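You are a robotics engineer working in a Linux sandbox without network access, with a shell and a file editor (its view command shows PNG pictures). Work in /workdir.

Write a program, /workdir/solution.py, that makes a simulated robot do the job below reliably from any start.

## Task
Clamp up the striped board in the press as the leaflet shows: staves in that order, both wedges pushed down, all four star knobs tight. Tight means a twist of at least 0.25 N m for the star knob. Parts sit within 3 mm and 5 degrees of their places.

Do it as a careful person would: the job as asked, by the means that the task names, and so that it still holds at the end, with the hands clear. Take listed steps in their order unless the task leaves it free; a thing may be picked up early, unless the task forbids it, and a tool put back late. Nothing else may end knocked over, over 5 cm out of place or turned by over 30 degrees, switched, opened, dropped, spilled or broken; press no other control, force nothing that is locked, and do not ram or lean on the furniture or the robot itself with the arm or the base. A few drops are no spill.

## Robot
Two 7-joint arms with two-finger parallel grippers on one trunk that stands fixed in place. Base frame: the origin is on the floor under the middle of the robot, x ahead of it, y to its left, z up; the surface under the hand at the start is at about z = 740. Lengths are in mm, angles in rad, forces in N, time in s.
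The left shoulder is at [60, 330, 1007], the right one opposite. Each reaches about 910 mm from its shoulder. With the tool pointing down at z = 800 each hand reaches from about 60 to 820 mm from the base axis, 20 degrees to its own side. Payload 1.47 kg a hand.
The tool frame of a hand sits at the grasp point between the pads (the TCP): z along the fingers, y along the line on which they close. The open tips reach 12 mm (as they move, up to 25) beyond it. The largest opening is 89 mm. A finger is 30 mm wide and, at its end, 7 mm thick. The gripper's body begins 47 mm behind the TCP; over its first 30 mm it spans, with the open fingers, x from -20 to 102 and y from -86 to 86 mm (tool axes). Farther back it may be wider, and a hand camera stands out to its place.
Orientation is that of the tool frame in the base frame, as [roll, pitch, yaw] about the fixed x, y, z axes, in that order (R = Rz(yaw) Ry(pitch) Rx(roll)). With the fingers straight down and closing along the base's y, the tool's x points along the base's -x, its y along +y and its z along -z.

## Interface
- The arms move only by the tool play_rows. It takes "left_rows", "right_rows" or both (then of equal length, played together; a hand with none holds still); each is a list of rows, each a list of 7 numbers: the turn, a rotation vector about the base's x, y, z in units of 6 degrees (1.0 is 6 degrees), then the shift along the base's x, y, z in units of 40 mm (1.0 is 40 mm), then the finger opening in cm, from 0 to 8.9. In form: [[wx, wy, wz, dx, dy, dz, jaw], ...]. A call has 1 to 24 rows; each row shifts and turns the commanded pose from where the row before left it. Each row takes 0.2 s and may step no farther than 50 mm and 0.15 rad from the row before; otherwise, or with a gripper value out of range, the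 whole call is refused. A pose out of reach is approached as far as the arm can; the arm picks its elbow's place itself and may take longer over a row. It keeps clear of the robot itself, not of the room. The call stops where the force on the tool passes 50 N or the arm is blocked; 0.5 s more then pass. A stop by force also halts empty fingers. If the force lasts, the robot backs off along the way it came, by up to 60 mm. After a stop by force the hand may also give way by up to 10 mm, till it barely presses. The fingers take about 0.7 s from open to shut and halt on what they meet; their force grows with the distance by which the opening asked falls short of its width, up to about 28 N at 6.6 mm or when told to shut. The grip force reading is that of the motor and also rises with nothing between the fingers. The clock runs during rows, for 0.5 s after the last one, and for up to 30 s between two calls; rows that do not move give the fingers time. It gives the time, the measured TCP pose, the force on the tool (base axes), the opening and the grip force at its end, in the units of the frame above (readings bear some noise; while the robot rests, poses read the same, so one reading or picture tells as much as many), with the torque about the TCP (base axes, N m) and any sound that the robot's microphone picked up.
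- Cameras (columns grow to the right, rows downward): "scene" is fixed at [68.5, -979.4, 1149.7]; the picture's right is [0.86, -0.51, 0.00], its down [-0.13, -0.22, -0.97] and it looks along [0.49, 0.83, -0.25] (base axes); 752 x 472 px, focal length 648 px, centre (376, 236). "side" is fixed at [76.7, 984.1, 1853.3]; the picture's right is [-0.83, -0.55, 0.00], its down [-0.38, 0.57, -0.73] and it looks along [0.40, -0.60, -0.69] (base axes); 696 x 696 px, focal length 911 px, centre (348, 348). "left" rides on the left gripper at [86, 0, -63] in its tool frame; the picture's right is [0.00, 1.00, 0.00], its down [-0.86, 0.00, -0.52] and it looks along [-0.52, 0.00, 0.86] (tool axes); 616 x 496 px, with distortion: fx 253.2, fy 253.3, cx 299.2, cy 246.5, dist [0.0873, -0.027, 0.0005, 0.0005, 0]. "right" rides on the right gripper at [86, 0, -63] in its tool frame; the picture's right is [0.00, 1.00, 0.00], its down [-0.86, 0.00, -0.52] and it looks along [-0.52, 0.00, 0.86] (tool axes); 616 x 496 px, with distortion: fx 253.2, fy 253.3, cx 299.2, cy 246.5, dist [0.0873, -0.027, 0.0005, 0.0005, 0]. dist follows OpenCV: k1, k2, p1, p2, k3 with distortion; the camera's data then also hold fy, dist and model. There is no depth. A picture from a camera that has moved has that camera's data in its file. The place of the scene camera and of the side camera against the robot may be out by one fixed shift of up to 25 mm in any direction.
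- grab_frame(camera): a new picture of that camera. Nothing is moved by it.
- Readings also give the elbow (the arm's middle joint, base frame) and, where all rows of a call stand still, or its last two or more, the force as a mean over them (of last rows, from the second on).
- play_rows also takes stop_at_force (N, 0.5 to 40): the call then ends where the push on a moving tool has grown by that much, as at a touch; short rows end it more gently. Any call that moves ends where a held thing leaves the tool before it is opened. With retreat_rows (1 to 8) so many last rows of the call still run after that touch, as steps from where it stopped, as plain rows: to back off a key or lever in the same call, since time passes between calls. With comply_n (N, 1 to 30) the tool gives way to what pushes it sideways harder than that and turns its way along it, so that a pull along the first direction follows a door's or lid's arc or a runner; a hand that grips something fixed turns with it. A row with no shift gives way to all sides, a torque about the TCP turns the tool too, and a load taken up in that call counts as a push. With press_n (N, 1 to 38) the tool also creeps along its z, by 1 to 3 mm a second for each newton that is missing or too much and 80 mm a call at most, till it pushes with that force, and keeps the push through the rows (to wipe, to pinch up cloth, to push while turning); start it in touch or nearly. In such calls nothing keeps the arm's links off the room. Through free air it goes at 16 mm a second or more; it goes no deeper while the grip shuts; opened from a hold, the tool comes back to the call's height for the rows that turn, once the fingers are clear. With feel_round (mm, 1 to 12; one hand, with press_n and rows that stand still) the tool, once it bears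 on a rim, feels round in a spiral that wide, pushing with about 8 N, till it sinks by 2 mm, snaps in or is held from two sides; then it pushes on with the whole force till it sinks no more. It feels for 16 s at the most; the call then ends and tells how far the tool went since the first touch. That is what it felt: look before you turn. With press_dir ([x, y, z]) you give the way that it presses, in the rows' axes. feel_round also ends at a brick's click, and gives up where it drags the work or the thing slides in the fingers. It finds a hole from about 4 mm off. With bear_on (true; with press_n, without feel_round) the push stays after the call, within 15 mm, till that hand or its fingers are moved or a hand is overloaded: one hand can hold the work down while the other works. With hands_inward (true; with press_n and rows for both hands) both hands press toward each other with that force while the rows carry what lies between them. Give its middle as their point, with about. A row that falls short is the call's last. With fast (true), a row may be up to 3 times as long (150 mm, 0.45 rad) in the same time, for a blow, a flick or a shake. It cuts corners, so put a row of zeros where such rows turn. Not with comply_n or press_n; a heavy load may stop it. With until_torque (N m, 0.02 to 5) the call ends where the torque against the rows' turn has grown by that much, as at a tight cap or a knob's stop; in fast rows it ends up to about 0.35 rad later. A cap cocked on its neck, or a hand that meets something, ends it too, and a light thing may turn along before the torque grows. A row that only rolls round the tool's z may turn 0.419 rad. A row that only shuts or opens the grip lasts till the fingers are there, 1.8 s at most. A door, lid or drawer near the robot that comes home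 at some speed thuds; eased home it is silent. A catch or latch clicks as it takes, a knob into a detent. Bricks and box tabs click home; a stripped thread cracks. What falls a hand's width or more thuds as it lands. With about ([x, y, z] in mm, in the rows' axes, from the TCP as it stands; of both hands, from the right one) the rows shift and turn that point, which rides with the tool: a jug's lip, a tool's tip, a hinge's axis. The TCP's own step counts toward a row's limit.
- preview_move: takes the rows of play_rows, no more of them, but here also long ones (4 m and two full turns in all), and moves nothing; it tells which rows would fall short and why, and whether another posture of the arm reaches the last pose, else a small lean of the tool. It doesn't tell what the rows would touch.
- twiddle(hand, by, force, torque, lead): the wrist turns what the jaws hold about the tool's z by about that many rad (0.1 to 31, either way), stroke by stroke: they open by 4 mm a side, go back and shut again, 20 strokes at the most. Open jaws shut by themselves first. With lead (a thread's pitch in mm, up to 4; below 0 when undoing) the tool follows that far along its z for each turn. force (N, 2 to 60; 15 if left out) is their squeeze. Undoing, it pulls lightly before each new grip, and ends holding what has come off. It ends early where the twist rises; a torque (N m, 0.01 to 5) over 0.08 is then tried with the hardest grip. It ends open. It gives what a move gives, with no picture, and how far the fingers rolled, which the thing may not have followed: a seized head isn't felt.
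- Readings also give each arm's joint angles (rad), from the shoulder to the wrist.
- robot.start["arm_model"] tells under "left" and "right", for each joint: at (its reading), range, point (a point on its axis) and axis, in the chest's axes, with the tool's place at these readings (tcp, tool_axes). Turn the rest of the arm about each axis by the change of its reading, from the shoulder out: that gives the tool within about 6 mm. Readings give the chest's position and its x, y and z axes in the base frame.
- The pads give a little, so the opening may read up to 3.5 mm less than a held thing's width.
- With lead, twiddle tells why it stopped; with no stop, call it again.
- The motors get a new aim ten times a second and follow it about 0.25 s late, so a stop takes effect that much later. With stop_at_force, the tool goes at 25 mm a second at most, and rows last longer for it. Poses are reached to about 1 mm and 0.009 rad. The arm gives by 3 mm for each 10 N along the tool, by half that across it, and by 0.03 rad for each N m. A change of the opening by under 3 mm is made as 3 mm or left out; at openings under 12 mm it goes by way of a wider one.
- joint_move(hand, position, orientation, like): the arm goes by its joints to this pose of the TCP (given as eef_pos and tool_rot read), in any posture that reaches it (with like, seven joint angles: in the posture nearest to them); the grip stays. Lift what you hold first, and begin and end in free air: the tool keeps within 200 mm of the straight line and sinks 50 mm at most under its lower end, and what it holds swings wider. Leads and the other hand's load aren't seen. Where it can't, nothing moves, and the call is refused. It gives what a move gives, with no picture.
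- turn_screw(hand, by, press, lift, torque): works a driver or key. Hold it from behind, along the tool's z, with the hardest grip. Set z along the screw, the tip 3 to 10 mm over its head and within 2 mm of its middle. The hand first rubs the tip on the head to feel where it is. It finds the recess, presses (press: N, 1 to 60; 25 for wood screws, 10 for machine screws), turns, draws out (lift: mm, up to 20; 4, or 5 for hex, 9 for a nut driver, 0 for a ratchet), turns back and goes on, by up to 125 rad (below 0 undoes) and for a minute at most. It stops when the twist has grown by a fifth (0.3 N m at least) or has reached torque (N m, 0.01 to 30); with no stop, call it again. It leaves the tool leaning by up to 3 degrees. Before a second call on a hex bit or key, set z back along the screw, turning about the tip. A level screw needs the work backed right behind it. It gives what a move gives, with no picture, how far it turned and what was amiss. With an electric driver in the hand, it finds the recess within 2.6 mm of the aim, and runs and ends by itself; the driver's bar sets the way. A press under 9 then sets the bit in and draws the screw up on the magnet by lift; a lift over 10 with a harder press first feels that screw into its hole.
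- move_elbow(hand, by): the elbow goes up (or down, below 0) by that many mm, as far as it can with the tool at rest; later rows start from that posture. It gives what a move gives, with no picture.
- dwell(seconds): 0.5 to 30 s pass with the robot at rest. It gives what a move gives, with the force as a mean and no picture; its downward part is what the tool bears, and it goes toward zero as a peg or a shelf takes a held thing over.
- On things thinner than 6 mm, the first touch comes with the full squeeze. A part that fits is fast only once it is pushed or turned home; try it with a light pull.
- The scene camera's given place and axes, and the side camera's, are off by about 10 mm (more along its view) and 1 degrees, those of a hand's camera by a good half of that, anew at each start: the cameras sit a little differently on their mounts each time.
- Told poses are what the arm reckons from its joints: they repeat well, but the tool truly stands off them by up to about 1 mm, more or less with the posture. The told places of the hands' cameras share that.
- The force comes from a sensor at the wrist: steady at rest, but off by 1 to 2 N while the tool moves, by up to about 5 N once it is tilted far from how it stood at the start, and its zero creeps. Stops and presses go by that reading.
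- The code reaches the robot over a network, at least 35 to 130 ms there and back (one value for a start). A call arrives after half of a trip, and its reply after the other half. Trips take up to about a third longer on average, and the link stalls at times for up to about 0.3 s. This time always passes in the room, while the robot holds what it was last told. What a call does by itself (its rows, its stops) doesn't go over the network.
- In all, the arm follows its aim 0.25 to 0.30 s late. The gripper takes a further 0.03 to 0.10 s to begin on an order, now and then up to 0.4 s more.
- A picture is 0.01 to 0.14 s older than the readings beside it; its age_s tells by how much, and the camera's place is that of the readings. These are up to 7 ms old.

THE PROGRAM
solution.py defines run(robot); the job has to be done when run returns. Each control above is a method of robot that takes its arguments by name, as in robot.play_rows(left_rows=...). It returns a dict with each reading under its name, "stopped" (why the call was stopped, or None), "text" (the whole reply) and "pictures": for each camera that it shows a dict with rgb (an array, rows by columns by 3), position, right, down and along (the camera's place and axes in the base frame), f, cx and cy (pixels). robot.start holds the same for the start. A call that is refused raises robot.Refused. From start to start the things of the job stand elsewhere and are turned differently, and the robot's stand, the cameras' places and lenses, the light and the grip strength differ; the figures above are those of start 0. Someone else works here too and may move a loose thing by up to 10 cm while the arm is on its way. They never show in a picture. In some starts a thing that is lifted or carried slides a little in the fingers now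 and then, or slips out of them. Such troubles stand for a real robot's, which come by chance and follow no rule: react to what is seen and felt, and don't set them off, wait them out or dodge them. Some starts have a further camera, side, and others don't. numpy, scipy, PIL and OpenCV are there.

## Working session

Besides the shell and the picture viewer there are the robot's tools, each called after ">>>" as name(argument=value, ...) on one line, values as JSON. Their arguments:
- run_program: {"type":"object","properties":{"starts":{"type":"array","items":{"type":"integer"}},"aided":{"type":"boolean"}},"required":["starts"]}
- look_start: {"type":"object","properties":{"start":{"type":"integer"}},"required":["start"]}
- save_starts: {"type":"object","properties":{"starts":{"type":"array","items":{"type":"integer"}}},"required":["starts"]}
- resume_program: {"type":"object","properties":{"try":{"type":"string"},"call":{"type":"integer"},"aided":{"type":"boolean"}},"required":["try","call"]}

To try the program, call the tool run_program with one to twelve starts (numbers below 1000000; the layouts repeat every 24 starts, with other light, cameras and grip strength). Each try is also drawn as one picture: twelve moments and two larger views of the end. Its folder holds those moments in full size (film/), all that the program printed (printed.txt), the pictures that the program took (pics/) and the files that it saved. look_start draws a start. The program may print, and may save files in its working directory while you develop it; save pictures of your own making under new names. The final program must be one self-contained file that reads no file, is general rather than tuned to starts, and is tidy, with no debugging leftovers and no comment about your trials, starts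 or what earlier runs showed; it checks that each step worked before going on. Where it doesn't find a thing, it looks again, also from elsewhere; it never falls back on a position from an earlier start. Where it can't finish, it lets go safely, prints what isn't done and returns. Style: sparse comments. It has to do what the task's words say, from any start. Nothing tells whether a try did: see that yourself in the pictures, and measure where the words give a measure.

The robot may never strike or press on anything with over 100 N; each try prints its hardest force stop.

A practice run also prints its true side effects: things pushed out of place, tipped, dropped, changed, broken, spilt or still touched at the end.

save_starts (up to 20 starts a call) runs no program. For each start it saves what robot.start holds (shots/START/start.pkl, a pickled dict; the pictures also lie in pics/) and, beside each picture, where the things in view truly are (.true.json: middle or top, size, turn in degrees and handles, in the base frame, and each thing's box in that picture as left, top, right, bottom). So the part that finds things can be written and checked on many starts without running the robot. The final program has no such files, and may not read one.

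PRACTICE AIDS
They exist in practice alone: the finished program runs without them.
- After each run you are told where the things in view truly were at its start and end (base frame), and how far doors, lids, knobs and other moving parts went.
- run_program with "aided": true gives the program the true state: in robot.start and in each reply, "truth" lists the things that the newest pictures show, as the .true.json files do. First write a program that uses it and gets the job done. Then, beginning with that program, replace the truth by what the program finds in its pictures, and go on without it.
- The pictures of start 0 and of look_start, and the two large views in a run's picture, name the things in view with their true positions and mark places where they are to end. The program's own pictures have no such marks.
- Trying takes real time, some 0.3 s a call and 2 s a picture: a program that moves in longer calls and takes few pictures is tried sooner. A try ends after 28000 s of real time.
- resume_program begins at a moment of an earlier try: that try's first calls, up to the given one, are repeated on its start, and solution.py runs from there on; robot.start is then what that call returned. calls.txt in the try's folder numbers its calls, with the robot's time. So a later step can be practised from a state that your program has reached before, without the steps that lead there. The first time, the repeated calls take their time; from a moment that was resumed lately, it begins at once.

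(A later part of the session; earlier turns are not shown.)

```bash
cd /workdir; sed -n 1,380p src/e_job.py
```

```text
from d_plan import *
# ---------------------------------------------------------------- the job

class Job:
    def __init__(self, robot):
        self.readings, self.troubles = dict(robot.start), (Trouble, robot.Refused)
        self.left, self.right = self.arms = [Arm(robot, side, self.readings) for side in ("left", "right")]
        self.things, self.press, self.table = [], None, None
        self.lost = []  # things that are no longer where they were last known
        self.active, self.held, self.hold, self.width, self.origin = None, None, None, 0.0, None
        self.knobs = {}
        self.packed = 0.0  # width of the staves that lie against the fence

    def others(self, *things):
        return [thing for thing in self.things if thing not in things and thing is not self.held]

    def spare(self, kind):
        return [thing for thing in self.things if thing.kind is kind and thing.loose]

    def missing(self, kind):
        return STOCK.get(kind, 1) - sum(thing.kind is kind for thing in self.things)

    def lose(self, thing):
        self.things.remove(thing)
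        self.lost.append(thing)

    def on_press(self, thing):
        return (footprint(thing.kind, thing.pose) & footprint(PRESS, self.press.pose)).sum() > 20

    # ------------------------------------------------------------ moving

    def use(self, arm):
        if self.active not in (None, arm):
            self.park(self.active)
        self.active = arm

    def park(self, arm):
        home = tool_pose(410, arm.shoulder[1] + 280 * arm.sign, TABLE + 260, 0.6 * arm.sign)
        self.cross(arm, home, None if self.held else 89)
        if arm.tangled():
            arm.untangle(home)
            self.check_hold(arm)

    def travel(self, arm, goal, opening=None):
        if arm.tangled() and not self.held:
            self.park(arm)
        self.cross(arm, goal, opening)
        if difference(arm.pose, goal)[0] > 5:
            self.move(arm, goal)
        if np.greater(difference(arm.pose, goal), (8, 0.06)).any():
            self.park(arm)
            raise Trouble("the hand fell short")

    def cross(self, arm, goal, opening):
        """Goes up, across and down to the goal, as low as is clear."""
        start, others = arm.target, self.others()
        hands = [hand_shape(gap) for gap in {arm.gap, arm.gap if opening is None else opening}]
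        lowest = max(start[2, 3], goal[2, 3])
        for z, draw_in in [(z, d) for z in np.arange(lowest, max(lowest, TABLE + 300) + 1, 14) for d in (0, 0.15, 0.3)]:
            a, b = (arm.within_reach(raised(T, z - T[2, 3])) for T in (start, goal))
            inner = [frame(T[:3, :3], T[:3, 3] + draw_in * (arm.shoulder - T[:3, 3]) * (1, 1, 0)) for T in (a, b)]
            via = [a, *inner, b] if draw_in else [a, b]
            path = np.array([arm.pose_at(q) for q in arm.steps(arm.coordinates(a), via[1:], 15, 0.1)])
            room = min(clearance(path, hand, others).min() for hand in hands)
            if self.held:
                room = min(room, clearance(path @ inv(self.hold), self.held.kind.shape, others).min())
            if room > 12:
                break
        else:
            raise Trouble("no clear way for the hand")
        note("travel", arm.side, z, draw_in, goal)
        if z - start[2, 3] > 5 and start[2, 3] < TABLE + 130:
            self.move(arm, via.pop(0), stride=30)
        arm.lift_elbow()
        self.move(arm, *via, goal, opening=opening)

    def move(self, arm, *poses, **options):
        stopped = arm.go(*poses, **options)
        self.check_hold(arm)
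        if stopped:
            raise Trouble(f"the hand was stopped: {stopped}")

    def check_hold(self, arm):
        if self.held:
            self.held.pose = arm.pose @ inv(self.hold)
            if arm.gap < self.width - 5:
                thing, self.held = self.held, None
                self.lose(thing)
                raise Trouble(f"the {thing.kind.name} slipped out")

    # ------------------------------------------------------------ looking

    def look_from(self, arm, x, y, height, yaw=0, tilt=30):
        self.use(arm)
        self.travel(arm, arm.within_reach(tool_pose(x, y, TABLE + height, rad(yaw), rad(tilt))), 89)
        return arm.look()

    def overview(self, arm):
        stands = [(400, 420, 15), (720, 440, 30), (590, 130, 30)] if arm is self.left else [(400, -350, 15), (720, -330, 30), (450, 0, 20)]
        return [self.look_from(arm, x, y, 250, 0, tilt) for x, y, tilt in stands]

    def sight_press(self, arm):
        """Looks over the table and calibrates the arm's camera on the press. Returns the views and the press's pose."""
        views, near = self.overview(arm), self.press and self.press.pose
        press = find_press(views, near)
        for x, y in ((620, 250), (620, -150), (480, 100)):
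            if press is None:
                views.append(self.look_from(arm, x, y, 270))
                press = find_press(views, near)
        if press is None:
            self.arms.reverse()  # the other camera may see it better
            raise Trouble("the press was not found")
        x, y, _ = apply(press, (-120, 0, 0))
        views += [self.look_from(arm, x, y + 15 * (arm.sign - 1), 160, yaw, 15) for yaw in (-80, 80)]
        seen = {view: pose for view in views[2:] if (pose := find_press([view], press)) is not None}
        press, support = calibrate(list(seen), list(seen.values())) if len(seen) > 1 else (None, 0)
        note("press", press, support, inv(CAMERA) @ arm.eye.mount)
        if support < 0.6:
            arm.eye = Eye()
            raise Trouble("the press was not seen well enough")
        self.press = Thing(PRESS, press)
        return views, press

    def survey(self):
        """Finds the press and the parts, and makes both arms agree on where the press is."""
        sightings = [self.sight_press(arm) for arm in self.arms]
        pose, views = mean_on_table([press for _, press in sightings]), []
        for arm, (own, press) in zip(self.arms, sightings):
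            bias = apply(pose, (-90, 0, 0)) - apply(press, (-90, 0, 0))
            arm.bias, arm.aim[:3] = arm.bias + bias, arm.aim[:3] + bias
            for view in own:
                view.tool = frame(p=bias) @ view.tool
                view.refresh()
            views += own
        self.press = Thing(PRESS, pose)
        self.things, self.table = [self.press], find_table(views, pose)
        leaflet = find_leaflet(views, pose)
        if leaflet is not None:
            self.things.append(Thing(LEAFLET, leaflet))
        self.find_missing(views)

    def open_area(self, without=None):
        """The part of the grid where the table is free."""
        area = self.table.copy()
        for thing in self.others(without):
            area &= ~footprint(thing.kind, thing.pose)
        return area

    def find_missing(self, views):
        for kind in (HOLDER, *STOCK):
            if self.missing(kind):
                self.things += find_parts(kind, views, self.open_area(), self.others(), self.missing(kind))

    def update(self, view, near):
        """Measures the loose things near a point anew, and looks for those that are no longer where they were."""
        gone = []
        for thing in self.others():
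            if thing.loose and norm((thing.at - near)[:2]) < 90 + thing.kind.half[0] and showing([view], thing.at):
                guesses = [thing.pose] + [thing.pose @ flat(0, 0, 0, pi)] * (thing.kind is WEDGE)
                merit, pose = judge(thing.kind, guesses, [view], self.others(thing))
                note("update", thing.kind.name, merit, pose, pose[:3, 3] - thing.at)
                if merit > thing.kind.sure:
                    thing.pose = pose
                else:
                    gone.append(thing)
        for thing in gone:
            self.lose(thing)
        self.find_missing([view])
        note("view", view, self)

    def look_round(self, kind, point):
        """Looks from three sides for a thing that may lie any way about a point."""
        arm = min(self.arms,
                  key=lambda arm: np.interp(norm((point - arm.shoulder)[:2]), (160, 360, 560, 1560), (600, 0, 0, 1000)) - 120 * (arm is self.active))
        bearing = heading(point - arm.shoulder)
        x, y, _ = apply(flat(*arm.shoulder, bearing), (max(norm((point - arm.shoulder)[:2]) - 40, 340), 0, 0))
        yaws = sorted((-70, 0, 70), reverse=bool(arm.twist(arm.target) > 0))
        views = [self.look_from(arm, x, y, 170, np.degrees(bearing) + yaw, 15) for yaw in yaws]
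        merit, pose = locate(kind, views, self.others(), point, 200)
        note("located", kind.name, merit, pose)
        if merit > max(kind.sure, 0.55):
            self.things.append(Thing(kind, pose))
        self.find_missing(views)
        note("view", views[-1], self)

    def recover(self):
        """Looks for the lost things where they were last known."""
        while self.lost:
            thing = self.lost[-1]
            if thing.kind in STOCK and self.missing(thing.kind):
                note("dropped", thing.kind.name, thing.pose)
                self.look_round(thing.kind, thing.at)
            self.lost.pop()

    def search(self, kind):
        """Looks over the whole table until a spare thing of the kind is known."""
        views = []
        for arm in sorted(self.arms, key=lambda arm: arm is not self.active):
            views += self.overview(arm)
            self.find_missing(views)
            if self.spare(kind):
                return
        points = [np.array((x, y, TABLE)) for x in (420, 760) for y in (-380, -80, 220, 520)]
        hints = [locate(kind, showing(views, point), self.others(), point, 190) for point in points if showing(views, point)]
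        for merit, pose in sorted(hints, key=lambda hint: -hint[0])[:3]:
            if merit > 0.3 and not self.spare(kind):
                self.look_round(kind, pose[:3, 3])
        if not self.spare(kind):
            raise Trouble(f"no {kind.name} was found")

    # ------------------------------------------------------------ choosing

    def spots(self, thing, rest=None):
        """Free places on the table to set a thing down, upright unless a rest is given; the handiest first."""
        kind, spots = thing.kind, []
        rest = kind.rests[0] if rest is None else rest
        room = cv2.distanceTransform(self.open_area(thing).astype(np.uint8), cv2.DIST_L2, 5) * CELL
        half, tilted = abs(rest[:3, :3]) @ kind.half, rest[2, 2] < 0.9
        along = np.linspace(-1, 1, 9)[:, None] * (half - min(half[:2])) * (1, 1, 0)
        yaws = rad(np.arange(0, 360, 15) if tilted else np.arange(0, 1 if kind is KNOB else 180 if kind.long else 360, 30))
        for x, y, yaw in product(range(340, 700, 30), range(-420, 540, 30), yaws):
            i, j, _ = ((apply(flat(x, y, 0, yaw), along) - (GRID_X[0, 0], GRID_Y[0, 0], 0)) / CELL).astype(int).T
            margin = room[i, j].min() - min(half[:2])
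            if margin > 20:
                cost = np.hypot(x - 450, y - self.press.at[1] / 2) / 100 + max(55 - margin, 0) / 8
                spots.append((flat(x, y, 0, yaw) @ rest, cost + abs(wrap(yaw)) * (kind is WEDGE and not tilted)))
        return sorted(spots, key=lambda spot: spot[1])

    def direct(self, thing, goals, others):
        plans = [Picks(arm, thing, others).plan(goals) for arm in self.arms]
        for plan in filter(None, plans):
            plan.cost += 0.8 * (plan.arm is not self.active)
        return cheapest(plans)

    def by_way_of_table(self, thing, spots, goals=None, rough=False):
        """A plan that sets the thing down on a spot, from where it can be taken straight to one of the goals."""
        others, plans = self.others(thing), []
        picks = [p for p in (Picks(arm, thing, others, rough) for arm in self.arms) if len(p.costs)]
        for spot in spots if picks else ():
            plan = cheapest(p.plan([spot]) for p in picks)
            onward = plan and (self.direct(Thing(thing.kind, spot[0]), goals, others) if goals else plan)
            if onward:
                plan.cost, plan.final = plan.cost + onward.cost + 6, False
                plans.append(plan)
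                if len(plans) == 5:
                    break
        return cheapest(plans)

    def choose(self, things, goals):
        plans = [plan for plan in (self.direct(thing, goals, self.others(thing)) for thing in things) if plan]
        if min([plan.cost for plan in plans], default=np.inf) > 13:
            plans += filter(None, (self.by_way_of_table(thing, self.spots(thing)[:80], goals) for thing in things))
        return min(plans, key=lambda plan: plan.cost - plan.thing.at[0] / 120, default=None)

    def righting(self, thing):
        """A plan that sets a toppled thing down a quarter turn nearer to upright."""
        if thing.toppled == 1:
            return self.by_way_of_table(thing, self.spots(thing))
        return self.by_way_of_table(thing, self.spots(thing, thing.kind.rests[1]), self.spots(thing)[:100])

    def spots_as_it_lies(self, thing):
        return self.spots(thing, thing.kind.on_table(flat(0, 0, 0, -heading(thing.pose[:3, 0]))[:3, :3] @ thing.pose[:3, :3]))[:300]

    def lifting_out(self, thing):
        """A plan that takes a thing however it can be taken, and sets it down as it is on a free spot."""
        return self.by_way_of_table(thing, self.spots_as_it_lies(thing), rough=True)

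    # ------------------------------------------------------------ handling

    def stand_off(self, arm, tool):
        """Where the camera has a good look at what the tool is about to touch."""
        return arm.within_reach(raised(tool, 62) @ flat(0, 0, -35))

    def still_there(self, arm, thing, tool):
        """Has a close look before the tool goes to a thing. Returns how far it lies off, or None if it was moved."""
        self.use(arm)
        self.travel(arm, self.stand_off(arm, tool), 89)
        before = thing.pose
        self.update(arm.look(), thing.at)
        shift, turn = difference(before, thing.pose)
        if thing in self.things and shift < 8 and (turn < 0.3 or thing.kind is KNOB):
            return frame(p=thing.at - before[:3, 3]) if thing.kind is KNOB else thing.pose @ inv(before)

    def take(self, kind, goals):
        """Picks up a thing of the kind so that it can be set on one of the goals. Returns the arm."""
        if self.held:  # an attempt went wrong, so the hold is not to be trusted
            thing = self.held
            self.put_aside()
            self.lose(thing)
        for _ in range(14):
            self.recover()
            if not self.spare(kind):
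                self.search(kind)
            astray = [thing for thing in self.things if thing.loose and thing.kind in STOCK and (thing.toppled or self.on_press(thing))]
            things = astray[:1] or self.spare(kind)
            plan = self.righting(things[0]) if things[0].toppled else things[0].kind is kind and self.choose(things, goals)
            if astray or kind is WEDGE:
                plan = plan or cheapest(map(self.lifting_out, things))
            if not plan:
                self.make_room(things)
            elif self.pick(plan):
                if plan.final:
                    return plan.arm
                self.set_down(plan.arm, plan.goals)
                if plan.rough or (plan.thing.toppled and plan.thing.kind is KNOB):
                    self.lose(plan.thing)
        raise Trouble(f"no {kind.name} could be picked up")

    def descend(self, arm, tool, height=30):
        """Brings empty fingers down to a pose, feeling their way."""
        arm.settle(raised(tool, height))
        if arm.go(tool, stride=5, stop_at_force=6):
            arm.rise(60)
            raise Trouble("the fingers met something on their way down")

    def pick(self, plan):
        """Returns whether the thing was taken; it is not if a close look calls for a new plan."""
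        arm, thing, tool = plan.arm, plan.thing, plan.tool
        note("plan", arm.side, thing.kind.name, plan.final, plan.cost, thing.pose, plan.tool, plan.opening, plan.goals[0][0])
        offset = self.still_there(arm, thing, tool)
        if offset is None:
            return False
        tool = offset @ tool
        if clearance([tool], hand_shape(plan.opening), self.others(thing))[0] < 0.8 or arm.stretch(tool) > arm.STRETCH + 3:
            return False
        arm.go(arm.within_reach(raised(tool, 50)), opening=plan.opening)
        try:
            self.descend(arm, tool, 34)
            arm.grip(0)
            note("gap", arm.gap, plan.width)
            least, most = plan.width + np.array((-plan.width + 9, 8) if plan.rough else (-4 - 8 * (thing.kind is WEDGE), 2.5))
            if not least < arm.gap < most:
                arm.grip(max(plan.opening, arm.gap + 6))
                arm.rise(60)
                raise Trouble(f"the fingers did not close on the {thing.kind.name}")
        except Trouble:
            self.lose(thing)
            raise
        slip = inv(tool) @ arm.pose
        slip = nudge((slip[0, 3], 0, slip[2, 3], 0, 100 * logv(slip[:3, :3])[1], 0))
        self.held, self.hold, self.width, self.origin = thing, inv(thing.pose) @ tool @ slip, arm.gap, thing.pose
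        self.move(arm, arm.within_reach(raised(arm.target, 30)), stride=10)
        return True

    def room_plans(self, things):
        """For things that cannot be picked up as they lie: the best drag, or else a plan to move a neighbour."""
        ways = [way for thing in things for way in drags(self.arms, thing, self.others(thing))]
        way = min(ways, key=lambda way: way[0], default=None)
        if way is None or way[0] > 30:
            apart = {other: min(spacing(thing, other) for thing in things) for other in self.others(*things) if other.loose}
            for other in sorted(apart, key=apart.get):
                if apart[other] < (60 if other.kind is KNOB else 120) and other.kind is not HOLDER and not other.toppled:
                    plan = self.direct(other, self.spots(other)[:40], self.others(other))
                    if plan:
                        return None, plan
        return way, None

    def make_room(self, things):
        way, plan = self.room_plans(things)
        if way:
            self.drag(*way[1:])
        elif not plan:
            self.lose(things[0])
            raise Trouble(f"the {things[0].kind.name} cannot be reached")
        elif self.pick(plan):
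            self.set_down(plan.arm, plan.goals)

    def drag(self, arm, thing, start, shift):
        note("drag", arm.side, thing.kind.name, thing.pose, start, shift)
        offset = self.still_there(arm, thing, start)
        if offset is not None:
            start = offset @ start
            arm.go(arm.within_reach(raised(start, 50)), opening=0)
            arm.settle(raised(start, 18))
            if arm.go(raised(start, -9), stride=2.5, stop_at_force=4):
                arm.go(raised(arm.target, -3))
                arm.touch(shift, 12, 5)
                thing.pose = frame(p=(arm.pose - start)[:3, 3] * (1, 1, 0)) @ thing.pose
            arm.rise(50)
```

```bash
cd /workdir; sed -n 380,740p src/e_job.py
```

```text
    def measure_hold(self, view):
        """Sees how the held thing sits in the fingers."""
        kind, axes = self.held.kind, view.tool[:3, :3]
        pose = view.tool @ inv(self.hold)
        guesses = [pose @ flat(0, 0, 0, yaw) for yaw in rad(np.array((0, 15, 30, 45)))] if kind is KNOB else [pose]
        level = pose[:3, :3] if kind is KNOB else flat(0, 0, 0, heading(axes[:, 1]) - pi / 2)[:3, :3]
        steady = judge(kind, guesses, [view], [], sigma=(2, 2, 0, 0, 0, 20) if kind is KNOB else (2, 0.5, 0, 0, 0, 0.5),
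                       axes=level, reaches=(7, 5, 3, 2))
        slid = judge(kind, guesses, [view], [], sigma=(4, 0.5, 4, 0.5, 8, 0.5), axes=axes, reaches=(14, 10, 7, 5, 3, 2))
        merit, fitted = slid if slid[0] > steady[0] + (0.17 if kind in (WEDGE, KNOB) else 0.03) else steady
        note("hold", steady[0], inv(pose) @ steady[1], slid[0], inv(pose) @ slid[1], "slid" if fitted is slid[1] else "")
        if merit > 0.4:
            self.held.pose, self.hold = fitted, inv(fitted) @ view.tool

    def way_to_put(self, goals):
        return best_put(self.active, self.held.kind, self.hold[None], np.array([self.width]), np.zeros(1), goals, self.others())

    def line_up(self, arm, goals, height):
        """Holds the thing a little above a goal and measures it against the press. Returns its pose at the goal."""
        for _ in range(4):
            best = self.way_to_put(goals)
            if best is None:
                raise Trouble(f"the {self.held.kind.name} cannot be set in its place as it is held")
            goal = best[2]
            hover = arm.within_reach(raised(goal @ self.hold, height))
            self.travel(arm, hover)
            view = arm.look()
            before = self.hold
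            self.measure_hold(view)
            press, support, amount = refit(PRESS, self.press.pose, [view], self.others(self.press) + [self.held],
                                           sigma=(1, 1, 0, 0, 0, 0.4), reaches=(6, 4, 3, 2))
            note("local press", support, amount, inv(self.press.pose) @ press)
            note("view", view, self)
            if self.held.kind is KNOB:
                goal = goal @ flat(0, 0, 0, heading((before @ inv(self.hold))[:3, 0]))
            shift, turn = difference(raised(goal @ self.hold, height), hover)
            if shift < 8 and turn < 0.06:
                near = norm((goal[:3, 3] - apply(press, (-90, 0, 0)))[:2]) < 160
                return press @ inv(self.press.pose) @ goal if near and support > 0.4 and amount > 30 else goal
        raise Trouble(f"the {self.held.kind.name} keeps sliding in the fingers")

    def lower(self, arm, pose, start, force, stride=2.0):
        """Lowers the held thing from a height above the pose onto it. Returns how far above it it stopped."""
        tool = pose @ self.hold
        arm.settle(raised(tool, start))
        self.check_hold(arm)
        arm.go(tool, stride=stride, stop_at_force=force)
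        self.check_hold(arm)
        note("lower", arm.pose[:3, 3] - tool[:3, 3])
        return arm.pose[2, 3] - tool[2, 3]

    def release(self, arm, pose, play=5, height=35):
        arm.grip(self.width + play)
        self.held.pose, self.held = pose, None
        arm.rise(height)

    def set_down(self, arm, spots):
        """Sets the held thing on a spot or, if none suits its hold, back where it was."""
        spots = spots + [(self.origin, 50)]
        pose = self.line_up(arm, [(raised(pose, rise), cost + rise) for pose, cost in spots for rise in (0, 3, 8)], 60)
        pose[2, 3] = min((spot for spot, _ in spots), key=lambda spot: difference(spot, pose)[0])[2, 3]
        self.move(arm, raised(pose @ self.hold, 30))
        self.lower(arm, raised(pose, -2), 26, 3, stride=2.5)
        self.release(arm, pose, 18, 50)

    def put_aside(self):
        spots = self.spots(self.held)[:80]
        self.set_down(self.active, spots if self.way_to_put(spots) else self.spots_as_it_lies(self.held))

    # ------------------------------------------------------------ steps

    def in_press(self, x, y, z, yaw=0.0):
        return self.press.pose @ flat(x, y, z, yaw)

    def off_place(self, thing, place):
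        """How a thing lies against its place: shifts along the press's axes, and the turn."""
        return (thing.at - place[:3, 3]) @ self.press.pose[:3, :3], thing.kind.apart(thing.pose, place)[1]

    def found_at(self, kind, place, low, high, turn):
        """A spare thing that already lies about a place, within bounds along the press's axes, or None."""
        if not self.held:
            self.recover()
            for thing in self.spare(kind):
                shift, angle = self.off_place(thing, place)
                if (low < shift).all() and (shift < high).all() and angle < turn:
                    return thing

    def confirm(self, thing, place, most=3.5):
        """Looks whether a thing sits in its place."""
        view, others = self.active.look(), self.others(thing)
        there, _ = judge(thing.kind, [place], [view], others, sigma=(0.3, 0.3, 0, 0, 0, 0.2), reaches=(4, 3, 2))
        merit, thing.pose = judge(thing.kind, [place], [view], others, sigma=(3, 3, 3, 3, 3, 3))
        shift, turn = self.off_place(thing, place)
        note("confirm", thing.kind.name, there, merit, shift, turn)
        note("view", view, self)
        if there < max(merit - 0.08, 0.5) and (merit < 0.45 or norm(shift) > most or turn > 0.08):
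            self.lose(thing)
            raise Trouble(f"the {thing.kind.name} is not in its place")
        thing.pose, thing.loose = place, False

    def lay_stave(self, kind):
        width = 2 * kind.half[1]
        place = self.in_press(-self.packed - width / 2, 0, BED + 11, pi / 2)
        stave = self.found_at(kind, place, (self.packed + width - 125, -5, -3.5), (4, 5, 3.5), 0.2)
        if not stave:
            gaps = [gap for gap in (11, 13, 18, 28, 40, 55, 70, 85) if self.packed + gap + width < 159.5]
            goals = [(frame(p=-gap * self.press.pose[:3, 0]) @ place, gap / 40) for gap in gaps]
            arm = self.take(kind, goals)
            stave, pose = self.held, self.line_up(arm, goals, 36)
            for side in (0, 1.8, -1.8, 3.6, -3.6):
                if self.lower(arm, pose @ flat(side, 0, 0), 26 if side == 0 else 16, 3) < 6:
                    break
            else:
                arm.rise(25)
                raise Trouble("the stave came down on something")
            self.release(arm, pose, 3.5)
        self.push_home(stave, place)
        self.confirm(stave, place)
        self.packed += width

    def push_home(self, stave, place):
        """Pushes a stave along the bed until it lies against the fence or the stave before it."""
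        half, others = stave.kind.half[1], self.others(stave)
        x0, x1 = (apply(inv(self.press.pose), T[:3, 3])[0] - half - 45 * abs(T[:3, 0] @ self.press.pose[:3, 0]) for T in (stave.pose, place))
        choices = []
        for arm in self.arms:
            for opening, opening_cost in ((60, 0), (0, 1.5)):
                for tilt in TILTS[:7]:
                    tip = finger_reach(opening)
                    front, low = tip * np.sin(tilt) + 15 * np.cos(tilt), tip * np.cos(tilt) + 15 * np.sin(tilt)
                    start, end = (self.press.pose @ tool_pose(x - front, 0, BED + 3.5 + low, 0, tilt) for x in (x0 - 5, x1))
                    cost = strain(arm, end) + crowding([start], opening, others)[0] + 6 * tilt + opening_cost + 4 * (arm is not self.active)
                    choices.append((cost, arm, opening, start, end))
        cost, arm, opening, start, end = min(choices, key=lambda choice: choice[0])
        if not np.isfinite(cost):
            raise Trouble("the stave cannot be pushed home")
        self.use(arm)
        self.travel(arm, raised(start, 34), opening)
        self.descend(arm, start)
        ahead = self.press.pose[:3, 0]
        if not arm.go(frame(p=-4 * ahead) @ end, stride=5, stop_at_force=8):
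            arm.touch(9 * ahead, 7)
        note("pushed", (end[:3, 3] - arm.pose[:3, 3]) @ ahead, arm.read("contact_force"))
        arm.go(frame(p=-4 * ahead) @ arm.pose)
        stave.pose = place
        arm.rise(60)

    def set_wedge(self, slot):
        place = self.in_press(-self.packed - 16, slot, BED + 25)
        wedge = self.found_at(WEDGE, place, (-4, -3, -3), (3, 3, 10), 0.1)
        if wedge:
            wedge.pose, wedge.loose = place, False
            return
        arm = self.take(WEDGE, [(place, 0)])
        wedge, (ahead, across, up) = self.held, self.press.pose[:3, :3].T
        pose = self.line_up(arm, [(place, 0)], 36)
        # Between the slots there is room to feel for the last stave with the wedge's foot.
        self.move(arm, pose @ flat(-9, -slot, 36) @ self.hold)
        if arm.touch(-22 * up, 4, 4) or not arm.touch(20 * ahead, 4):
            arm.rise(25)
            raise Trouble("the wedge did not find the last stave")
        pose = pose @ flat((arm.pose @ inv(self.hold) - pose)[:3, 3] @ ahead, 0, 0)
        note("felt", inv(place) @ pose)
        self.move(arm, pose @ flat(-3, -slot, 32) @ self.hold, pose @ flat(-2, 0, 30) @ self.hold, stride=15)
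        for side in (0, 1.2, -1.2, 2.4, -2.4):
            if self.lower(arm, pose @ flat(-1.5, side, 12), 15, 4, stride=1.5) < 3.5:
                break
            arm.rise(6)
        else:
            raise Trouble("the wedge did not go into its slot")
        arm.go(pose @ flat(0, side, -2) @ self.hold, stride=1.5, stop_at_force=8)
        note("wedge", arm.pose[:3, 3] - (pose @ self.hold)[:3, 3])
        self.release(arm, place, 12, 55)
        self.confirm(wedge, place, 6)

    def press_down(self, wedge):
        choices = []
        for arm in self.arms:
            for tilt in TILTS[:5]:
                tool = wedge.pose @ fingertip((3 * (tilt == 0), 0, 25), 0, tilt)
                choices.append((strain(arm, tool) + 30 * tilt + 2 * (arm is not self.active), arm, tool))
        _, arm, tool = min(choices, key=lambda choice: choice[0])
        self.use(arm)
        self.travel(arm, raised(tool, 25), 0)
        arm.settle(raised(tool, 22))
        arm.go(raised(tool, -6), stride=2.5, stop_at_force=3)
        note("touch", arm.pose[2, 3] - tool[2, 3], arm.read("contact_force"))
        zero = arm.read("contact_force")[2]
        pressed = arm.go(raised(tool, -24), stride=1.1, stop_at_force=30) or arm.read("contact_force")[2] - zero > 18
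        height = arm.pose[2, 3] - tool[2, 3]
        note("pressed", height, arm.read("contact_force"))
        arm.sync()
        arm.rise(30)
        if not pressed or height > 3:
            raise Trouble("the wedge is not down")

    def lay_bar(self, y):
        place = self.in_press(BAR_X, y, BED + 33)
        bar, goals = self.found_at(BAR, place, (-3, -3, -3), (3, 3, 3), 0.09), [(place, 0)]
        if bar:
            bar.pose, bar.loose = place, False
            return
        arm = self.take(BAR, goals)
        bar = self.held
        pose = self.line_up(arm, goals, 50)
        for dx, dy in AROUND:
            if self.lower(arm, frame(p=(dx, dy, 0)) @ pose, 43, 4) < 3:
                break
            arm.go(raised(pose @ self.hold, 45), stride=5)
        else:
            raise Trouble("the bar did not go over the studs")
        self.release(arm, place, 12, 60)
        self.confirm(bar, place)

    def start_knob(self, stud):
        place = self.in_press(*stud, THREAD_TOP)
        knob = self.found_at(KNOB, place, (-2.5, -2.5, -10), (2.5, 2.5, 3), 0.2)
        if not knob:
            goals = [(self.in_press(*stud, STUD_TOP + 11), 0)]
            arm = self.take(KNOB, goals)
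            knob, pose = self.held, self.line_up(arm, goals, 14)
            for dx, dy in AROUND:
                if self.lower(arm, frame(p=(dx, dy, -10)) @ pose, 15, 4, stride=1.2) < 6:
                    break
            else:
                raise Trouble("the knob did not go onto its stud")
            note("started", inv(self.press.pose) @ knob.pose)
            self.release(arm, place, 12, 45)
            self.knob_height(knob)
        knob.pose = self.in_press(*stud, np.clip(knob.at[2] - TABLE, THREAD_SEAT, THREAD_TOP))
        knob.loose, self.knobs[stud] = False, knob

    def knob_height(self, knob):
        """Looks how high a knob sits on its stud."""
        view = self.active.look()
        guesses = [knob.pose @ flat(0, 0, 0, yaw) for yaw in rad(np.array((0, 15, 30, 45)))]
        merit, pose = judge(KNOB, guesses, [view], self.others(knob), sigma=(0.4, 0.4, 5, 0, 0, 20))
        note("knob", merit, inv(self.press.pose) @ pose, knob.at[2] - TABLE)
        note("view", view, self)
        if merit < 0.4:
            self.lose(knob)
            raise Trouble("the knob is not on its stud")
        return pose[2, 3] - TABLE

    def arc(self, knob):
        """The longest clockwise stroke round a knob: the arm, its first tool pose and the angle."""
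        yaws, best = rad(np.arange(175, -176, -5)), (-np.inf,)
        for arm in self.arms:
            base = flat(*knob.at, arm.bearing(knob.pose))
            for tilt in TILTS[:8]:
                hold = grasp(KNOB, np.array([0, 0, 1.0]), np.array([0, -1.0, 0]), tilt, 14 + 6 * np.sin(tilt))
                tools = np.array([base @ flat(0, 0, 0, yaw) @ hold for yaw in yaws])
                ok = arm.reaches(tools) & (clearance(tools, hand_shape(46), self.others(knob)) > 1.5)
                for a, b in np.flatnonzero(np.diff(np.r_[0, ok, 0])).reshape(-1, 2):
                    worth = np.log(b - a) - 1.5 * tilt + 0.2 * (arm is self.active)
                    best = max(best, (worth, arm, tools[a], yaws[a] - yaws[b - 1]), key=lambda choice: choice[0])
        if best[0] < 1:
            raise Trouble("there is no room to turn the knob")
        return best[1:]

    def stroke(self, arm, knob, span, torque):
        """Grips a knob and turns it by the span, or until it takes the torque. Returns the angle and the torque."""
        zero, start, yaw = arm.read("wrist_torque")[2], arm.target, arm.aim[3]
        arm.grip(0)
        if not 30 < arm.gap < 42:
            arm.grip(50)
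            raise Trouble("the fingers did not close on the knob")
        angles = np.linspace(0, span, int(span / 0.27) + 2)[1:]
        path = [raised(swung(start, knob.at, -angle), -PITCH * angle / 2 / pi) for angle in angles]
        free = knob.at[2] - TABLE - PITCH * span / 2 / pi > THREAD_SEAT + 0.5
        stopped = arm.go(*path, turn=0.3 if free else 0.1, fast=bool(free), until_torque=0.6 * torque + 0.1 * free)
        twist = arm.read("wrist_torque")[2] - zero
        for _ in range(20 if stopped else 0):
            if twist > torque or yaw - arm.aim[3] > span:
                break
            arm.go(swung(arm.target, knob.at, -0.035))
            twist = arm.read("wrist_torque")[2] - zero
        angle = yaw - arm.aim[3]
        arm.grip(50)
        return angle, twist

    def screw(self, stud, torque, height=THREAD_SEAT - 4):
        """Turns a knob clockwise until it takes the torque or is down to the height."""
        if self.knobs[stud] not in self.things:
            self.start_knob(stud)
        knob = self.knobs[stud]
        arm, tool, span = self.arc(knob)
        note("arc", arm.side, span, tool)
        self.use(arm)
        self.travel(arm, raised(tool, 40), 50)
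        self.descend(arm, tool)
        while True:
            left = (knob.at[2] - TABLE - height) / PITCH * 2 * pi
            angle, twist = self.stroke(arm, knob, min(span, max(left, 0.3)), torque)
            tool, knob.pose = (raised(T, -PITCH * angle / 2 / pi) for T in (tool, knob.pose))
            note("stroke", angle, twist, knob.at[2] - TABLE)
            if twist > torque or left - angle < 0.3:
                break
            arm.go(*[swung(tool, knob.at, -a) for a in np.linspace(angle, 0, int(angle / 0.38) + 2)[1:]], turn=0.42, fast=True)
            arm.sync()
            arm.go(tool)
        arm.rise(45)
        seen = self.knob_height(knob)
        if twist < torque and height < THREAD_SEAT or seen > max(height, THREAD_SEAT) + 2.7:
            knob.pose[2, 3] = TABLE + max(seen, THREAD_SEAT)
            raise Trouble("the knob did not go down its thread")

    def steps(self):
        yield "find the press and the parts", self.survey
        for n, name in enumerate(ORDER):
            yield f"lay stave {n + 1} ({name})", partial(self.lay_stave, STAVES[name])
        for slot in SLOTS:
            yield "set a wedge", partial(self.set_wedge, slot)
        yield "push the wedges down", lambda: [self.press_down(t) for t in self.things * 2 if t.kind is WEDGE]
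        for y in BAR_Y:
            yield "lay a bar", partial(self.lay_bar, y)
        for y in BAR_Y:
            # One knob alone would lever the bar up, so both come down before either is tightened.
            back, front = ((x, y) for x in STUD_X)
            yield "put on a front knob", partial(self.start_knob, front)
            yield "run it down", partial(self.screw, front, SNUG, THREAD_SEAT + 1.1)
            yield "put on a back knob", partial(self.start_knob, back)
            yield "run it down", partial(self.screw, back, SNUG)
            yield "tighten the front knob", partial(self.screw, front, TIGHT)
            yield "tighten the back knob", partial(self.screw, back, TIGHT)
        yield "clear the hands", lambda: self.park(self.active)

    def let_go(self):
        """Sets down whatever is held and takes the hand away."""
        arm = self.active
        if self.held:
            with suppress(*self.troubles):
                self.put_aside()
        with suppress(*self.troubles):
            if self.held:
                arm.touch((0, 0, TABLE - self.held.at[2]), 3, 5)
                self.release(arm, self.held.pose, 12, 60)
            if arm:
                self.park(arm)

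    def attempt(self, name, step):
        for _ in range(7):
            try:
                step()
                return True
            except self.troubles as trouble:
                print(f"{name}: {trouble}")
        return False


def run(robot):
    job = Job(robot)
    steps = list(job.steps())
    for n, (name, step) in enumerate(steps):
        if not job.attempt(name, step):
            job.let_go()
            print("Not done:", "; ".join(name for name, _ in steps[n:]))
            return
    print("The board is clamped up.")
```

```bash
cd /workdir; cat src/a_geo.py src/c_arm.py
```

```text
"""Clamps up the striped board in the press: staves, wedges, bars, star knobs.

Lengths are in mm, angles in rad. A pose is a 4 x 4 matrix in the base frame unless its name says otherwise.
"""
from contextlib import suppress
from functools import partial
from itertools import product

import cv2
import numpy as np
from numpy import pi, radians as rad
from numpy.linalg import inv, norm
from scipy.spatial import ConvexHull
from scipy.spatial.transform import Rotation

TABLE = 740.0
ORDER = ("walnut", "ash", "padauk", "walnut", "padauk", "ash", "walnut")  # from the fence, as on the leaflet

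# Places in the press frame: origin on the table under the middle of the fence's face, x towards the fence.
BED = 18.0
SLOTS = (-42.0, 42.0)
BAR_X, BAR_Y = -83.0, (-95.0, 95.0)
STUD_X, STUD_TOP = (15.0, -181.0), 77.0
THREAD_TOP, THREAD_SEAT, PITCH = 80.3, 72.7, 1.25  # heights of a knob's middle

SNUG, TIGHT = 0.22, 0.45  # N m
AROUND = [(0, 0)] + [(r * np.cos(a), r * np.sin(a)) for r in (1.2, 2.2) for a in rad((0, 180, 60, 240, 120, 300))]


# ---------------------------------------------------------------- geometry

def rotv(w):
    return Rotation.from_rotvec(w).as_matrix()


def logv(R):
    return Rotation.from_matrix(R).as_rotvec()


def frame(R=np.eye(3), p=(0, 0, 0)):
    T = np.eye(4)
    T[:3, :3], T[:3, 3] = R, p
    return T


def flat(x, y, z, yaw=0.0):
    c, s = np.cos(yaw), np.sin(yaw)
    return np.array([[c, -s, 0, x], [s, c, 0, y], [0, 0, 1, z], [0, 0, 0, 1.0]])


def turned(*w):
    return frame(rotv(w))


def nudge(v):
    """A small move: three shifts in mm, three turns in hundredths of a radian."""
    return frame(rotv(np.asarray(v[3:6]) / 100), v[:3])


def raised(T, height):
    return flat(0, 0, height) @ T


def swung(T, pivot, angle):
    """The pose, turned about an upright axis through the pivot."""
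    return flat(*pivot, angle) @ flat(*-pivot) @ T


def levelled(T):
    """The pose, turned so that the axis nearest to upright is upright."""
    axis = np.argmax(abs(T[2, :3]))
    return frame(Rotation.align_vectors([0, 0, 1], T[:3, axis] * np.sign(T[2, axis]))[0].as_matrix() @ T[:3, :3], T[:3, 3])


def mean_on_table(poses):
    mean = np.mean(poses, 0)
    return flat(*mean[:2, 3], TABLE, heading(mean[:3, 0]))


def difference(A, B):
    """How far apart two poses are: (mm, rad)."""
    return norm(A[:3, 3] - B[:3, 3]), norm(logv(A[:3, :3] @ B[:3, :3].T))


def apply(T, X):
    return np.asarray(X) @ T[:3, :3].T + T[:3, 3]


def wrap(angle, period=2 * pi):
    return (angle + period / 2) % period - period / 2


def heading(v):
    return np.arctan2(v[..., 1], v[..., 0])


def ramp(x, zero, one):
    return np.clip((x - zero) / (one - zero), 0, 1)


def circle(x, y, z, r, n=16):
    a = np.arange(n) * 2 * pi / n
    return np.c_[x + r * np.cos(a), y + r * np.sin(a), np.full(n, z)]


class Shape:
    """Edges to fit to pictures, convex solids that hide what is behind them, and boxes for clearance."""

    def __init__(self):
        self.ends, self.normals, self.weights = np.zeros((0, 2, 3)), np.zeros((0, 2, 3)), np.zeros(0)
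        self.solids, self.corners = [], []
        self.box_poses, self.box_halves = np.zeros((0, 4, 4)), np.zeros((0, 3))

    def edges(self, a, b, n0, n1, weight):
        if weight:
            self.ends = np.r_[self.ends, np.stack([a, b], 1)]
            self.normals = np.r_[self.normals, np.stack(np.broadcast_arrays(n0, n1, a)[:2], 1)]
            self.weights = np.r_[self.weights, np.full(len(a), weight)]

    def prism(self, low, high, weights=(0.3, 1, 1), solid=True):
        """Corners run anticlockwise; the weights are those of the foot, side and top edges."""
        low, high = np.array(low, float), np.array(high, float)
        low2, high2 = np.roll(low, -1, 0), np.roll(high, -1, 0)
        sides = np.cross(low2 - low, high - low)
        sides /= norm(sides, axis=1)[:, None]
        up = np.array([0, 0, 1.0])
        self.edges(low, low2, sides, -up, weights[0])
        self.edges(low, high, sides, np.roll(sides, 1, 0), weights[1])
        self.edges(high, high2, sides, up, weights[2])
        if solid:
            self.solids.append((np.r_[sides, [-up, up]], np.r_[(sides * low).sum(1), -low[0, 2], high[0, 2]]))
            self.corners.append(np.r_[low, high])
        return self

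    def room(self, x0, x1, y0, y1, z0, z1, pose=np.eye(4)):
        low, high = np.array([x0, y0, z0], float), np.array([x1, y1, z1], float)
        self.box_poses = np.r_[self.box_poses, [pose @ frame(p=(low + high) / 2)]]
        self.box_halves = np.r_[self.box_halves, [abs(high - low) / 2]]
        return self

    def box(self, x0, x1, y0, y1, z0, z1, **options):
        y0, y1 = sorted((y0, y1))
        base = [(x0, y0), (x1, y0), (x1, y1), (x0, y1)]
        self.prism([(*p, z0) for p in base], [(*p, z1) for p in base], **options)
        return self.room(x0, x1, y0, y1, z0, z1)

    def rod(self, x, y, r, z0, z1, **options):
        self.prism(circle(x, y, z0, r), circle(x, y, z1, r), **options)
        return self.room(x - r, x + r, y - r, y + r, z0, z1)

    def mark(self, points, facing=(0, 0, 1), weight=1):
        points = np.array(points, float)
        self.edges(points, np.roll(points, -1, 0), np.array(facing, float), np.zeros(3), weight)
        return self


def press_shape():
    s = Shape().box(-208, 30, -135, 135, 0, BED).box(0, 30, -135, 135, BED, 36)
    for side, slot, stud_y in zip((-1, 1), SLOTS, BAR_Y):
        s.box(-142, 0, side * 112, side * 135, BED, 30)
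        s.box(-204, -172, slot - 13, slot + 13, BED, 38)
        for cheek in (-1, 1):
            s.box(-204, -163.6, slot + cheek * 13, slot + cheek * 20, BED, 38)
        for x, foot in zip(STUD_X, (36, 25)):
            s.rod(x, stud_y, 4, foot, STUD_TOP - 1, weights=(0, 1, 0))
        s.room(STUD_X[1] - 7, STUD_X[1] + 7, stud_y - 7, stud_y + 7, BED, 25)
        s.mark(circle(-190.3, slot, 38, 3.8)).mark(circle(15, slot, 36, 3.8)).mark(circle(-196, side * 123, BED, 4.5))
    return s


def stick_shape(length, width, holes=()):
    s = Shape().box(-length / 2, length / 2, -width / 2, width / 2, -11, 11)
    for x in holes:
        for face in (-1, 1):
            s.mark(circle(x, 0, 11 * face, 5), (0, 0, face))
    return s


def wedge_shape():
    """Its upright face looks along x."""
    foot = [(-6, -12, -25), (16, -12, -25), (16, 12, -25), (-6, 12, -25)]
    top = [(-16, -12, 25), (16, -12, 25), (16, 12, 25), (-16, 12, 25)]
    return Shape().prism(foot, top, weights=(1, 1, 1)).room(-16, 16, -12, 12, -25, 25)


def knob_shape():
    low, high = (circle(0, 0, z, 17 + 2.2 * np.cos(np.arange(48) * pi / 4), 48) for z in (-0.5, 11))
    s = Shape().prism(low, high, weights=(1, 1, 1), solid=False)
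    s.prism(circle(0, 0, -0.5, 15), circle(0, 0, 11, 15), weights=(0, 0, 0))
    s.prism(circle(0, 0, -11, 9.5), circle(0, 0, -0.5, 9.5), weights=(1, 1, 0))
    for face in (-1, 1):
        s.mark(circle(0, 0, 11 * face, 6.2), (0, 0, face), 3).mark(circle(0, 0, 11 * face, 3.5), (0, 0, face))
    for k in range(3):
        lobes = (np.array([-2, -1, 0, 1, 2, 22, 23, 24, 25, 26]) + 8 * k) % 48
        s.prism(low[lobes], high[lobes], weights=(0, 0, 0)).room(-19, 19, -11, 11, -11, 11, flat(0, 0, 0, k * pi / 3))
    return s


def leaflet_shape():
    """Origin under the middle of the lower edge, x away from the robot."""
    foot = [(0, -210, 0), (190, -210, 0), (190, 210, 0), (0, 210, 0)]
    ridge = [(190, -210, 265), (191, -210, 265), (191, 210, 265), (190, 210, 265)]
    s = Shape().prism(foot, ridge, weights=(0, 0, 0))
    s.mark([foot[0], foot[3], ridge[3], ridge[0]], (-0.81, 0, 0.58))
    return s.room(0, 326, -210, 210, -60, 0, turned(0, -np.arctan2(265, 190), 0))


def finger_reach(gap):
    return np.interp(gap, (0, 20, 30, 40, 60, 75, 89), (24.5, 25, 24.9, 24, 21.1, 17.3, 12.2))


def hand_shape(gap):
    """In the tool frame; the corners outline what the hand hides from its camera."""
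    s, tip, inner = Shape(), finger_reach(gap), gap / 2
    for side in (-1, 1):
        s.box(-15, 15, side * inner, side * (inner + 7), tip - 42, tip, weights=(0, 0, 0))
        s.box(-11, 11, side * (inner + 7), side * (inner + 13.5), tip - 44, tip - 11, weights=(0, 0, 0))
        link = [(0, 42), (16, 42), (34, 64), (52, 68), (52, 85), (4, 85)]
        s.corners.append(np.array([(x, side * (inner + y), tip - z) for x in (-17, 17) for y, z in link]))
        s.room(-19, 19, side * inner, side * (inner + 24), tip - 58, tip - 42)
        s.room(-19, 19, side * inner, side * (64 + gap / 4), -77, tip - 58)
    s.box(-20, 20, -45, 45, -75, -47, weights=(0, 0, 0))
    return s.room(20, 103, -28, 28, -100, -47).room(-45, 45, -64, 64, -250, -77)


def open_pads_shape():
    """The outline of the wide open pads as the hand's camera sees it."""
    s = Shape()
    for side in (-1, 1):
        a = np.array([(14.8, 52.5, -4), (-14.8, 44.7, -24), (-11, 44.7, 10), (14.8, 46, 10)]) * (1, side, 1)
        b = np.array([(14.8, 52.5, 7), (-14.8, 44.7, 6), (11, 44.7, 10), (14.8, 51, 10)]) * (1, side, 1)
        s.edges(a, b, np.array([0.7, 0, -0.7]), np.zeros(3), 1)
    return s


class Kind:
    def __init__(self, name, shape, half, twins=(np.eye(4),), sure=0.48):
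        self.name, self.shape, self.half, self.long = name, shape, np.array(half, float), half[0] > 50
        self.twins = twins  # turns that map it onto itself
        self.sure = sure  # the least merit of a fit that is believed
        self.corners = np.concatenate(shape.corners + [shape.ends.reshape(-1, 3)])
        self.rests = [self.on_table(np.eye(3)), self.on_table(rotv((0, pi / 2, 0)))]  # upright, and a quarter turn from it

    def on_table(self, R):
        return frame(R, (0, 0, TABLE - (self.corners @ R[2]).min()))

    def turns_needed(self, pose):
        """How many quarter turns in the fingers get it upright; a stick goes from its side by way of its end."""
        up = pose[2, :3]
        return (1, 2, 0)[np.argmax(abs(up))] if self.long else int(up[2] < 0.88) + int(up[2] < -0.5)

    def apart(self, A, B):
        """How far apart two of its poses are: (mm, rad)."""
        traces = np.einsum("ij,tkj,ik->t", B[:3, :3], np.array(self.twins)[:, :3, :3], A[:3, :3])
        return norm(A[:3, 3] - B[:3, 3]), np.arccos(np.clip((traces.max() - 1) / 2, -1, 1))


class Thing:
    def __init__(self, kind, pose):
        self.kind, self.pose, self.loose = kind, pose, kind not in (PRESS, LEAFLET)

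    @property
    def at(self):
        return self.pose[:3, 3]

    @property
    def toppled(self):
        return self.kind.turns_needed(self.pose)


def stick(name, length, width, holes=()):
    twins = [np.eye(4)] + [turned(*w) for w in pi * np.eye(3)]
    return Kind(name, stick_shape(length, width, holes), (length / 2, width / 2, 11), twins=twins)


STAVES = {name: stick(name, 220, width) for name, width in (("walnut", 18), ("ash", 30), ("padauk", 16))}
BAR = stick("bar", 230, 30, holes=(-98, 98))
WEDGE = Kind("wedge", wedge_shape(), (16, 12, 25))
KNOB = Kind("knob", knob_shape(), (19, 19, 11), twins=[flat(0, 0, 0, a) for a in rad(np.arange(0, 360, 10))], sure=0.6)
HOLDER = Kind("holder", Shape().box(-112.5, 112.5, -60, 60, -10, 10), (112.5, 60, 10))
PRESS = Kind("press", press_shape(), (0, 0, 0))
LEAFLET = Kind("leaflet", leaflet_shape(), (0, 0, 0))
PADS = open_pads_shape()
STOCK = {**{kind: ORDER.count(name) for name, kind in STAVES.items()}, BAR: 2, WEDGE: 2, KNOB: 4}
from b_vis import *
# ---------------------------------------------------------------- arms

DOWN = np.diag([1.0, -1, -1, 1])


class Trouble(Exception):
    """A step did not go as it should."""


def tool_pose(x, y, z, yaw=0.0, tilt=0.0):
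    """Fingers down, camera towards yaw; a tilt points the fingers that way too and raises the camera."""
    return flat(x, y, z, yaw) @ turned(0, -tilt, 0) @ DOWN


def yaw_and_swing(T):
    """Splits tool poses into a yaw and a turn about a level axis that leans the tool."""
    z = T[..., :3, 2]
    lean = np.arccos(np.clip(-z[..., 2], -1, 1)) / np.maximum(np.hypot(z[..., 0], z[..., 1]), 1e-9)
    yaw = np.arctan2(T[..., 1, 0] + T[..., 0, 1], T[..., 0, 0] - T[..., 1, 1])
    return yaw, np.stack([z[..., 1] * lean, -z[..., 0] * lean], -1)


class Arm:
    STRETCH, TWIST = 640, rad(138)  # limits: wrist from the shoulder, yaw from the arm's bearing

    def __init__(self, robot, side, readings):
        self.robot, self.side, self.readings, self.eye = robot, side, readings, Eye()
        self.sign = 1 if side == "left" else -1
        self.shoulder = np.array(robot.start["chest position"]) + robot.start["arm_model"][side]["point"][0]
        self.opening, self.bias = 89.0, np.zeros(3)
        self.sync()

    def read(self, name):
        return np.array(self.readings[f"{self.side}_{name}"], float)

    @property
    def pose(self):
        return frame(Rotation.from_euler("xyz", self.read("tool_rot")).as_matrix(), self.read("eef_pos") + self.bias)

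    @property
    def target(self):
        return self.pose_at(self.aim)

    @property
    def gap(self):
        return float(self.read("finger_gap"))

    def bearing(self, T):
        return heading(T[..., :3, 3] - self.shoulder)

    def twist(self, T):
        return wrap(yaw_and_swing(T)[0] - self.bearing(T))

    def stretch(self, T):
        offset, z = T[..., :3, 3] - self.shoulder, T[..., :3, 2]
        along = (offset * z).sum(-1)
        return np.hypot(along - 246.8, norm(offset - along[..., None] * z, axis=-1) - 76)

    def reaches(self, T):
        near = norm((T[..., :3, 3] - 246.8 * T[..., :3, 2] - self.shoulder)[..., :2], axis=-1)
        near = near < 235 + 150 * ramp(T[..., 2, 2], -0.75, -0.35)
        outward = abs(wrap(heading(T[..., :3, 2]) - self.bearing(T))) < 1
        upright = T[..., 2, 2] < np.where(outward, -0.24, -0.75)
        return (self.stretch(T) < self.STRETCH) & (abs(self.twist(T)) < self.TWIST) & ~near & upright

    def within_reach(self, T):
        """The pose, drawn in towards the shoulder as far as it has to be."""
        T = T.copy()
        while self.stretch(T) > self.STRETCH + 2 and norm(T[:2, 3] - self.shoulder[:2]) > 300:
            T[:2, 3] -= 0.004 * (T[:2, 3] - self.shoulder[:2])
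        return T

    def coordinates(self, T, twist=0.0):
        """Position, yaw and swing; the yaw is unwound to suit the wrist joint."""
        yaw, swing = yaw_and_swing(T)
        middle = self.bearing(T) + twist
        return np.r_[T[:3, 3], middle + wrap(yaw - middle), swing]

    @staticmethod
    def pose_at(q):
        return frame(rotv((q[4], q[5], 0)), q[:3]) @ flat(0, 0, 0, q[3]) @ DOWN

    def sync(self):
        self.aim = self.coordinates(self.pose, self.sign * self.read("joint angles")[6])

    def steps(self, start, poses, stride=40, turn=0.13):
        """Coordinates from start on through the poses."""
        path = [start]
        for T in poses:
            a, b = path[-1], self.coordinates(T)
            n = int(np.ceil(max(norm((b - a)[:3]) / stride, norm((b - a)[3:]) / turn, 1e-3)))
            path += [a + (b - a) * k / n for k in range(1, n + 1)]
        return path

    def go(self, *poses, opening=None, stride=40, turn=0.13, pause=0, **options):
        """Moves through the poses. Returns why it was stopped, or None."""
        self.opening = self.opening if opening is None else float(np.clip(opening, 0, 89))
        path = self.steps(self.aim, poses, stride, turn)
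        path += [path[-1]] * pause
        turns = [self.pose_at(q)[:3, :3] for q in path]
        rows = [[*logv(R1 @ R0.T) / rad(6), *(q1 - q0)[:3] / 40, self.opening / 10]
                for q0, q1, R0, R1 in zip(path, path[1:], turns, turns[1:])]
        for i in range(0, len(rows), 24):
            self.readings.update(self.robot.play_rows(**{f"{self.side}_rows": rows[i:i + 24]}, **options))
            if self.readings["stopped"]:
                break
        self.aim = path[-1]
        shift, turn = difference(self.pose, self.target)
        if self.readings["stopped"] or shift > 5 or turn > 0.04:
            self.sync()
        return self.readings["stopped"]

    def settle(self, T):
        """Goes to a pose and corrects the aim for where the arm really stands."""
        for gain in (0.8, 0.6, 0.5, 0):
            if self.go(T, stride=12):
                raise Trouble("the hand was stopped on its way")
            miss = self.coordinates(self.pose) - self.aim
            if norm(miss[:2]) < 0.55 and abs(miss[2]) < 0.9 and abs(miss[3]) < 0.005:
                break
            self.aim = self.aim + gain * miss
        note("settle", miss[:3], miss[3:] * 100)

    def rise(self, height):
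        return self.go(self.within_reach(raised(self.target, height)), stride=18)

    def touch(self, shift, force, stride=1.0):
        """Moves by a shift until something stops the hand. Returns whether it did."""
        return bool(self.go(frame(p=shift) @ self.target, stride=stride, stop_at_force=force))

    def lift_elbow(self):
        """The elbow drifts sideways as the arm works, and would run a shoulder joint to its end."""
        wrist = (self.pose[:3, 3] - 246.8 * self.pose[:3, 2] - self.shoulder)[:2]
        elbow = (self.read("elbow") - self.shoulder)[:2]
        if abs(wrist[0] * elbow[1] - wrist[1] * elbow[0]) > 65 * norm(wrist):
            self.readings.update(self.robot.move_elbow(hand=self.side, by=300))
            self.sync()

    def tangled(self):
        """Leaning the hand far can flip the wrist or the shoulder over, which spoils the arm's reach."""
        return abs(self.read("joint angles")[[2, 4]]).max() > 1.7

    def untangle(self, T):
        usual = [-self.sign * self.bearing(T), 0.1, 0, 1.9, 0, 1.2, self.sign * self.twist(T)]
        self.readings.update(self.robot.joint_move(hand=self.side, position=(T[:3, 3] - self.bias).tolist(), like=list(map(float, usual)),
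                                                   orientation=Rotation.from_matrix(T[:3, :3]).as_euler("xyz").tolist()))
        self.sync()

    def grip(self, opening):
        self.go(opening=opening, pause=1)

    def look(self):
        self.go(pause=1)
        return View(self.robot.grab_frame(camera=self.side)["pictures"][self.side], self.eye, self.pose, self.gap)
```

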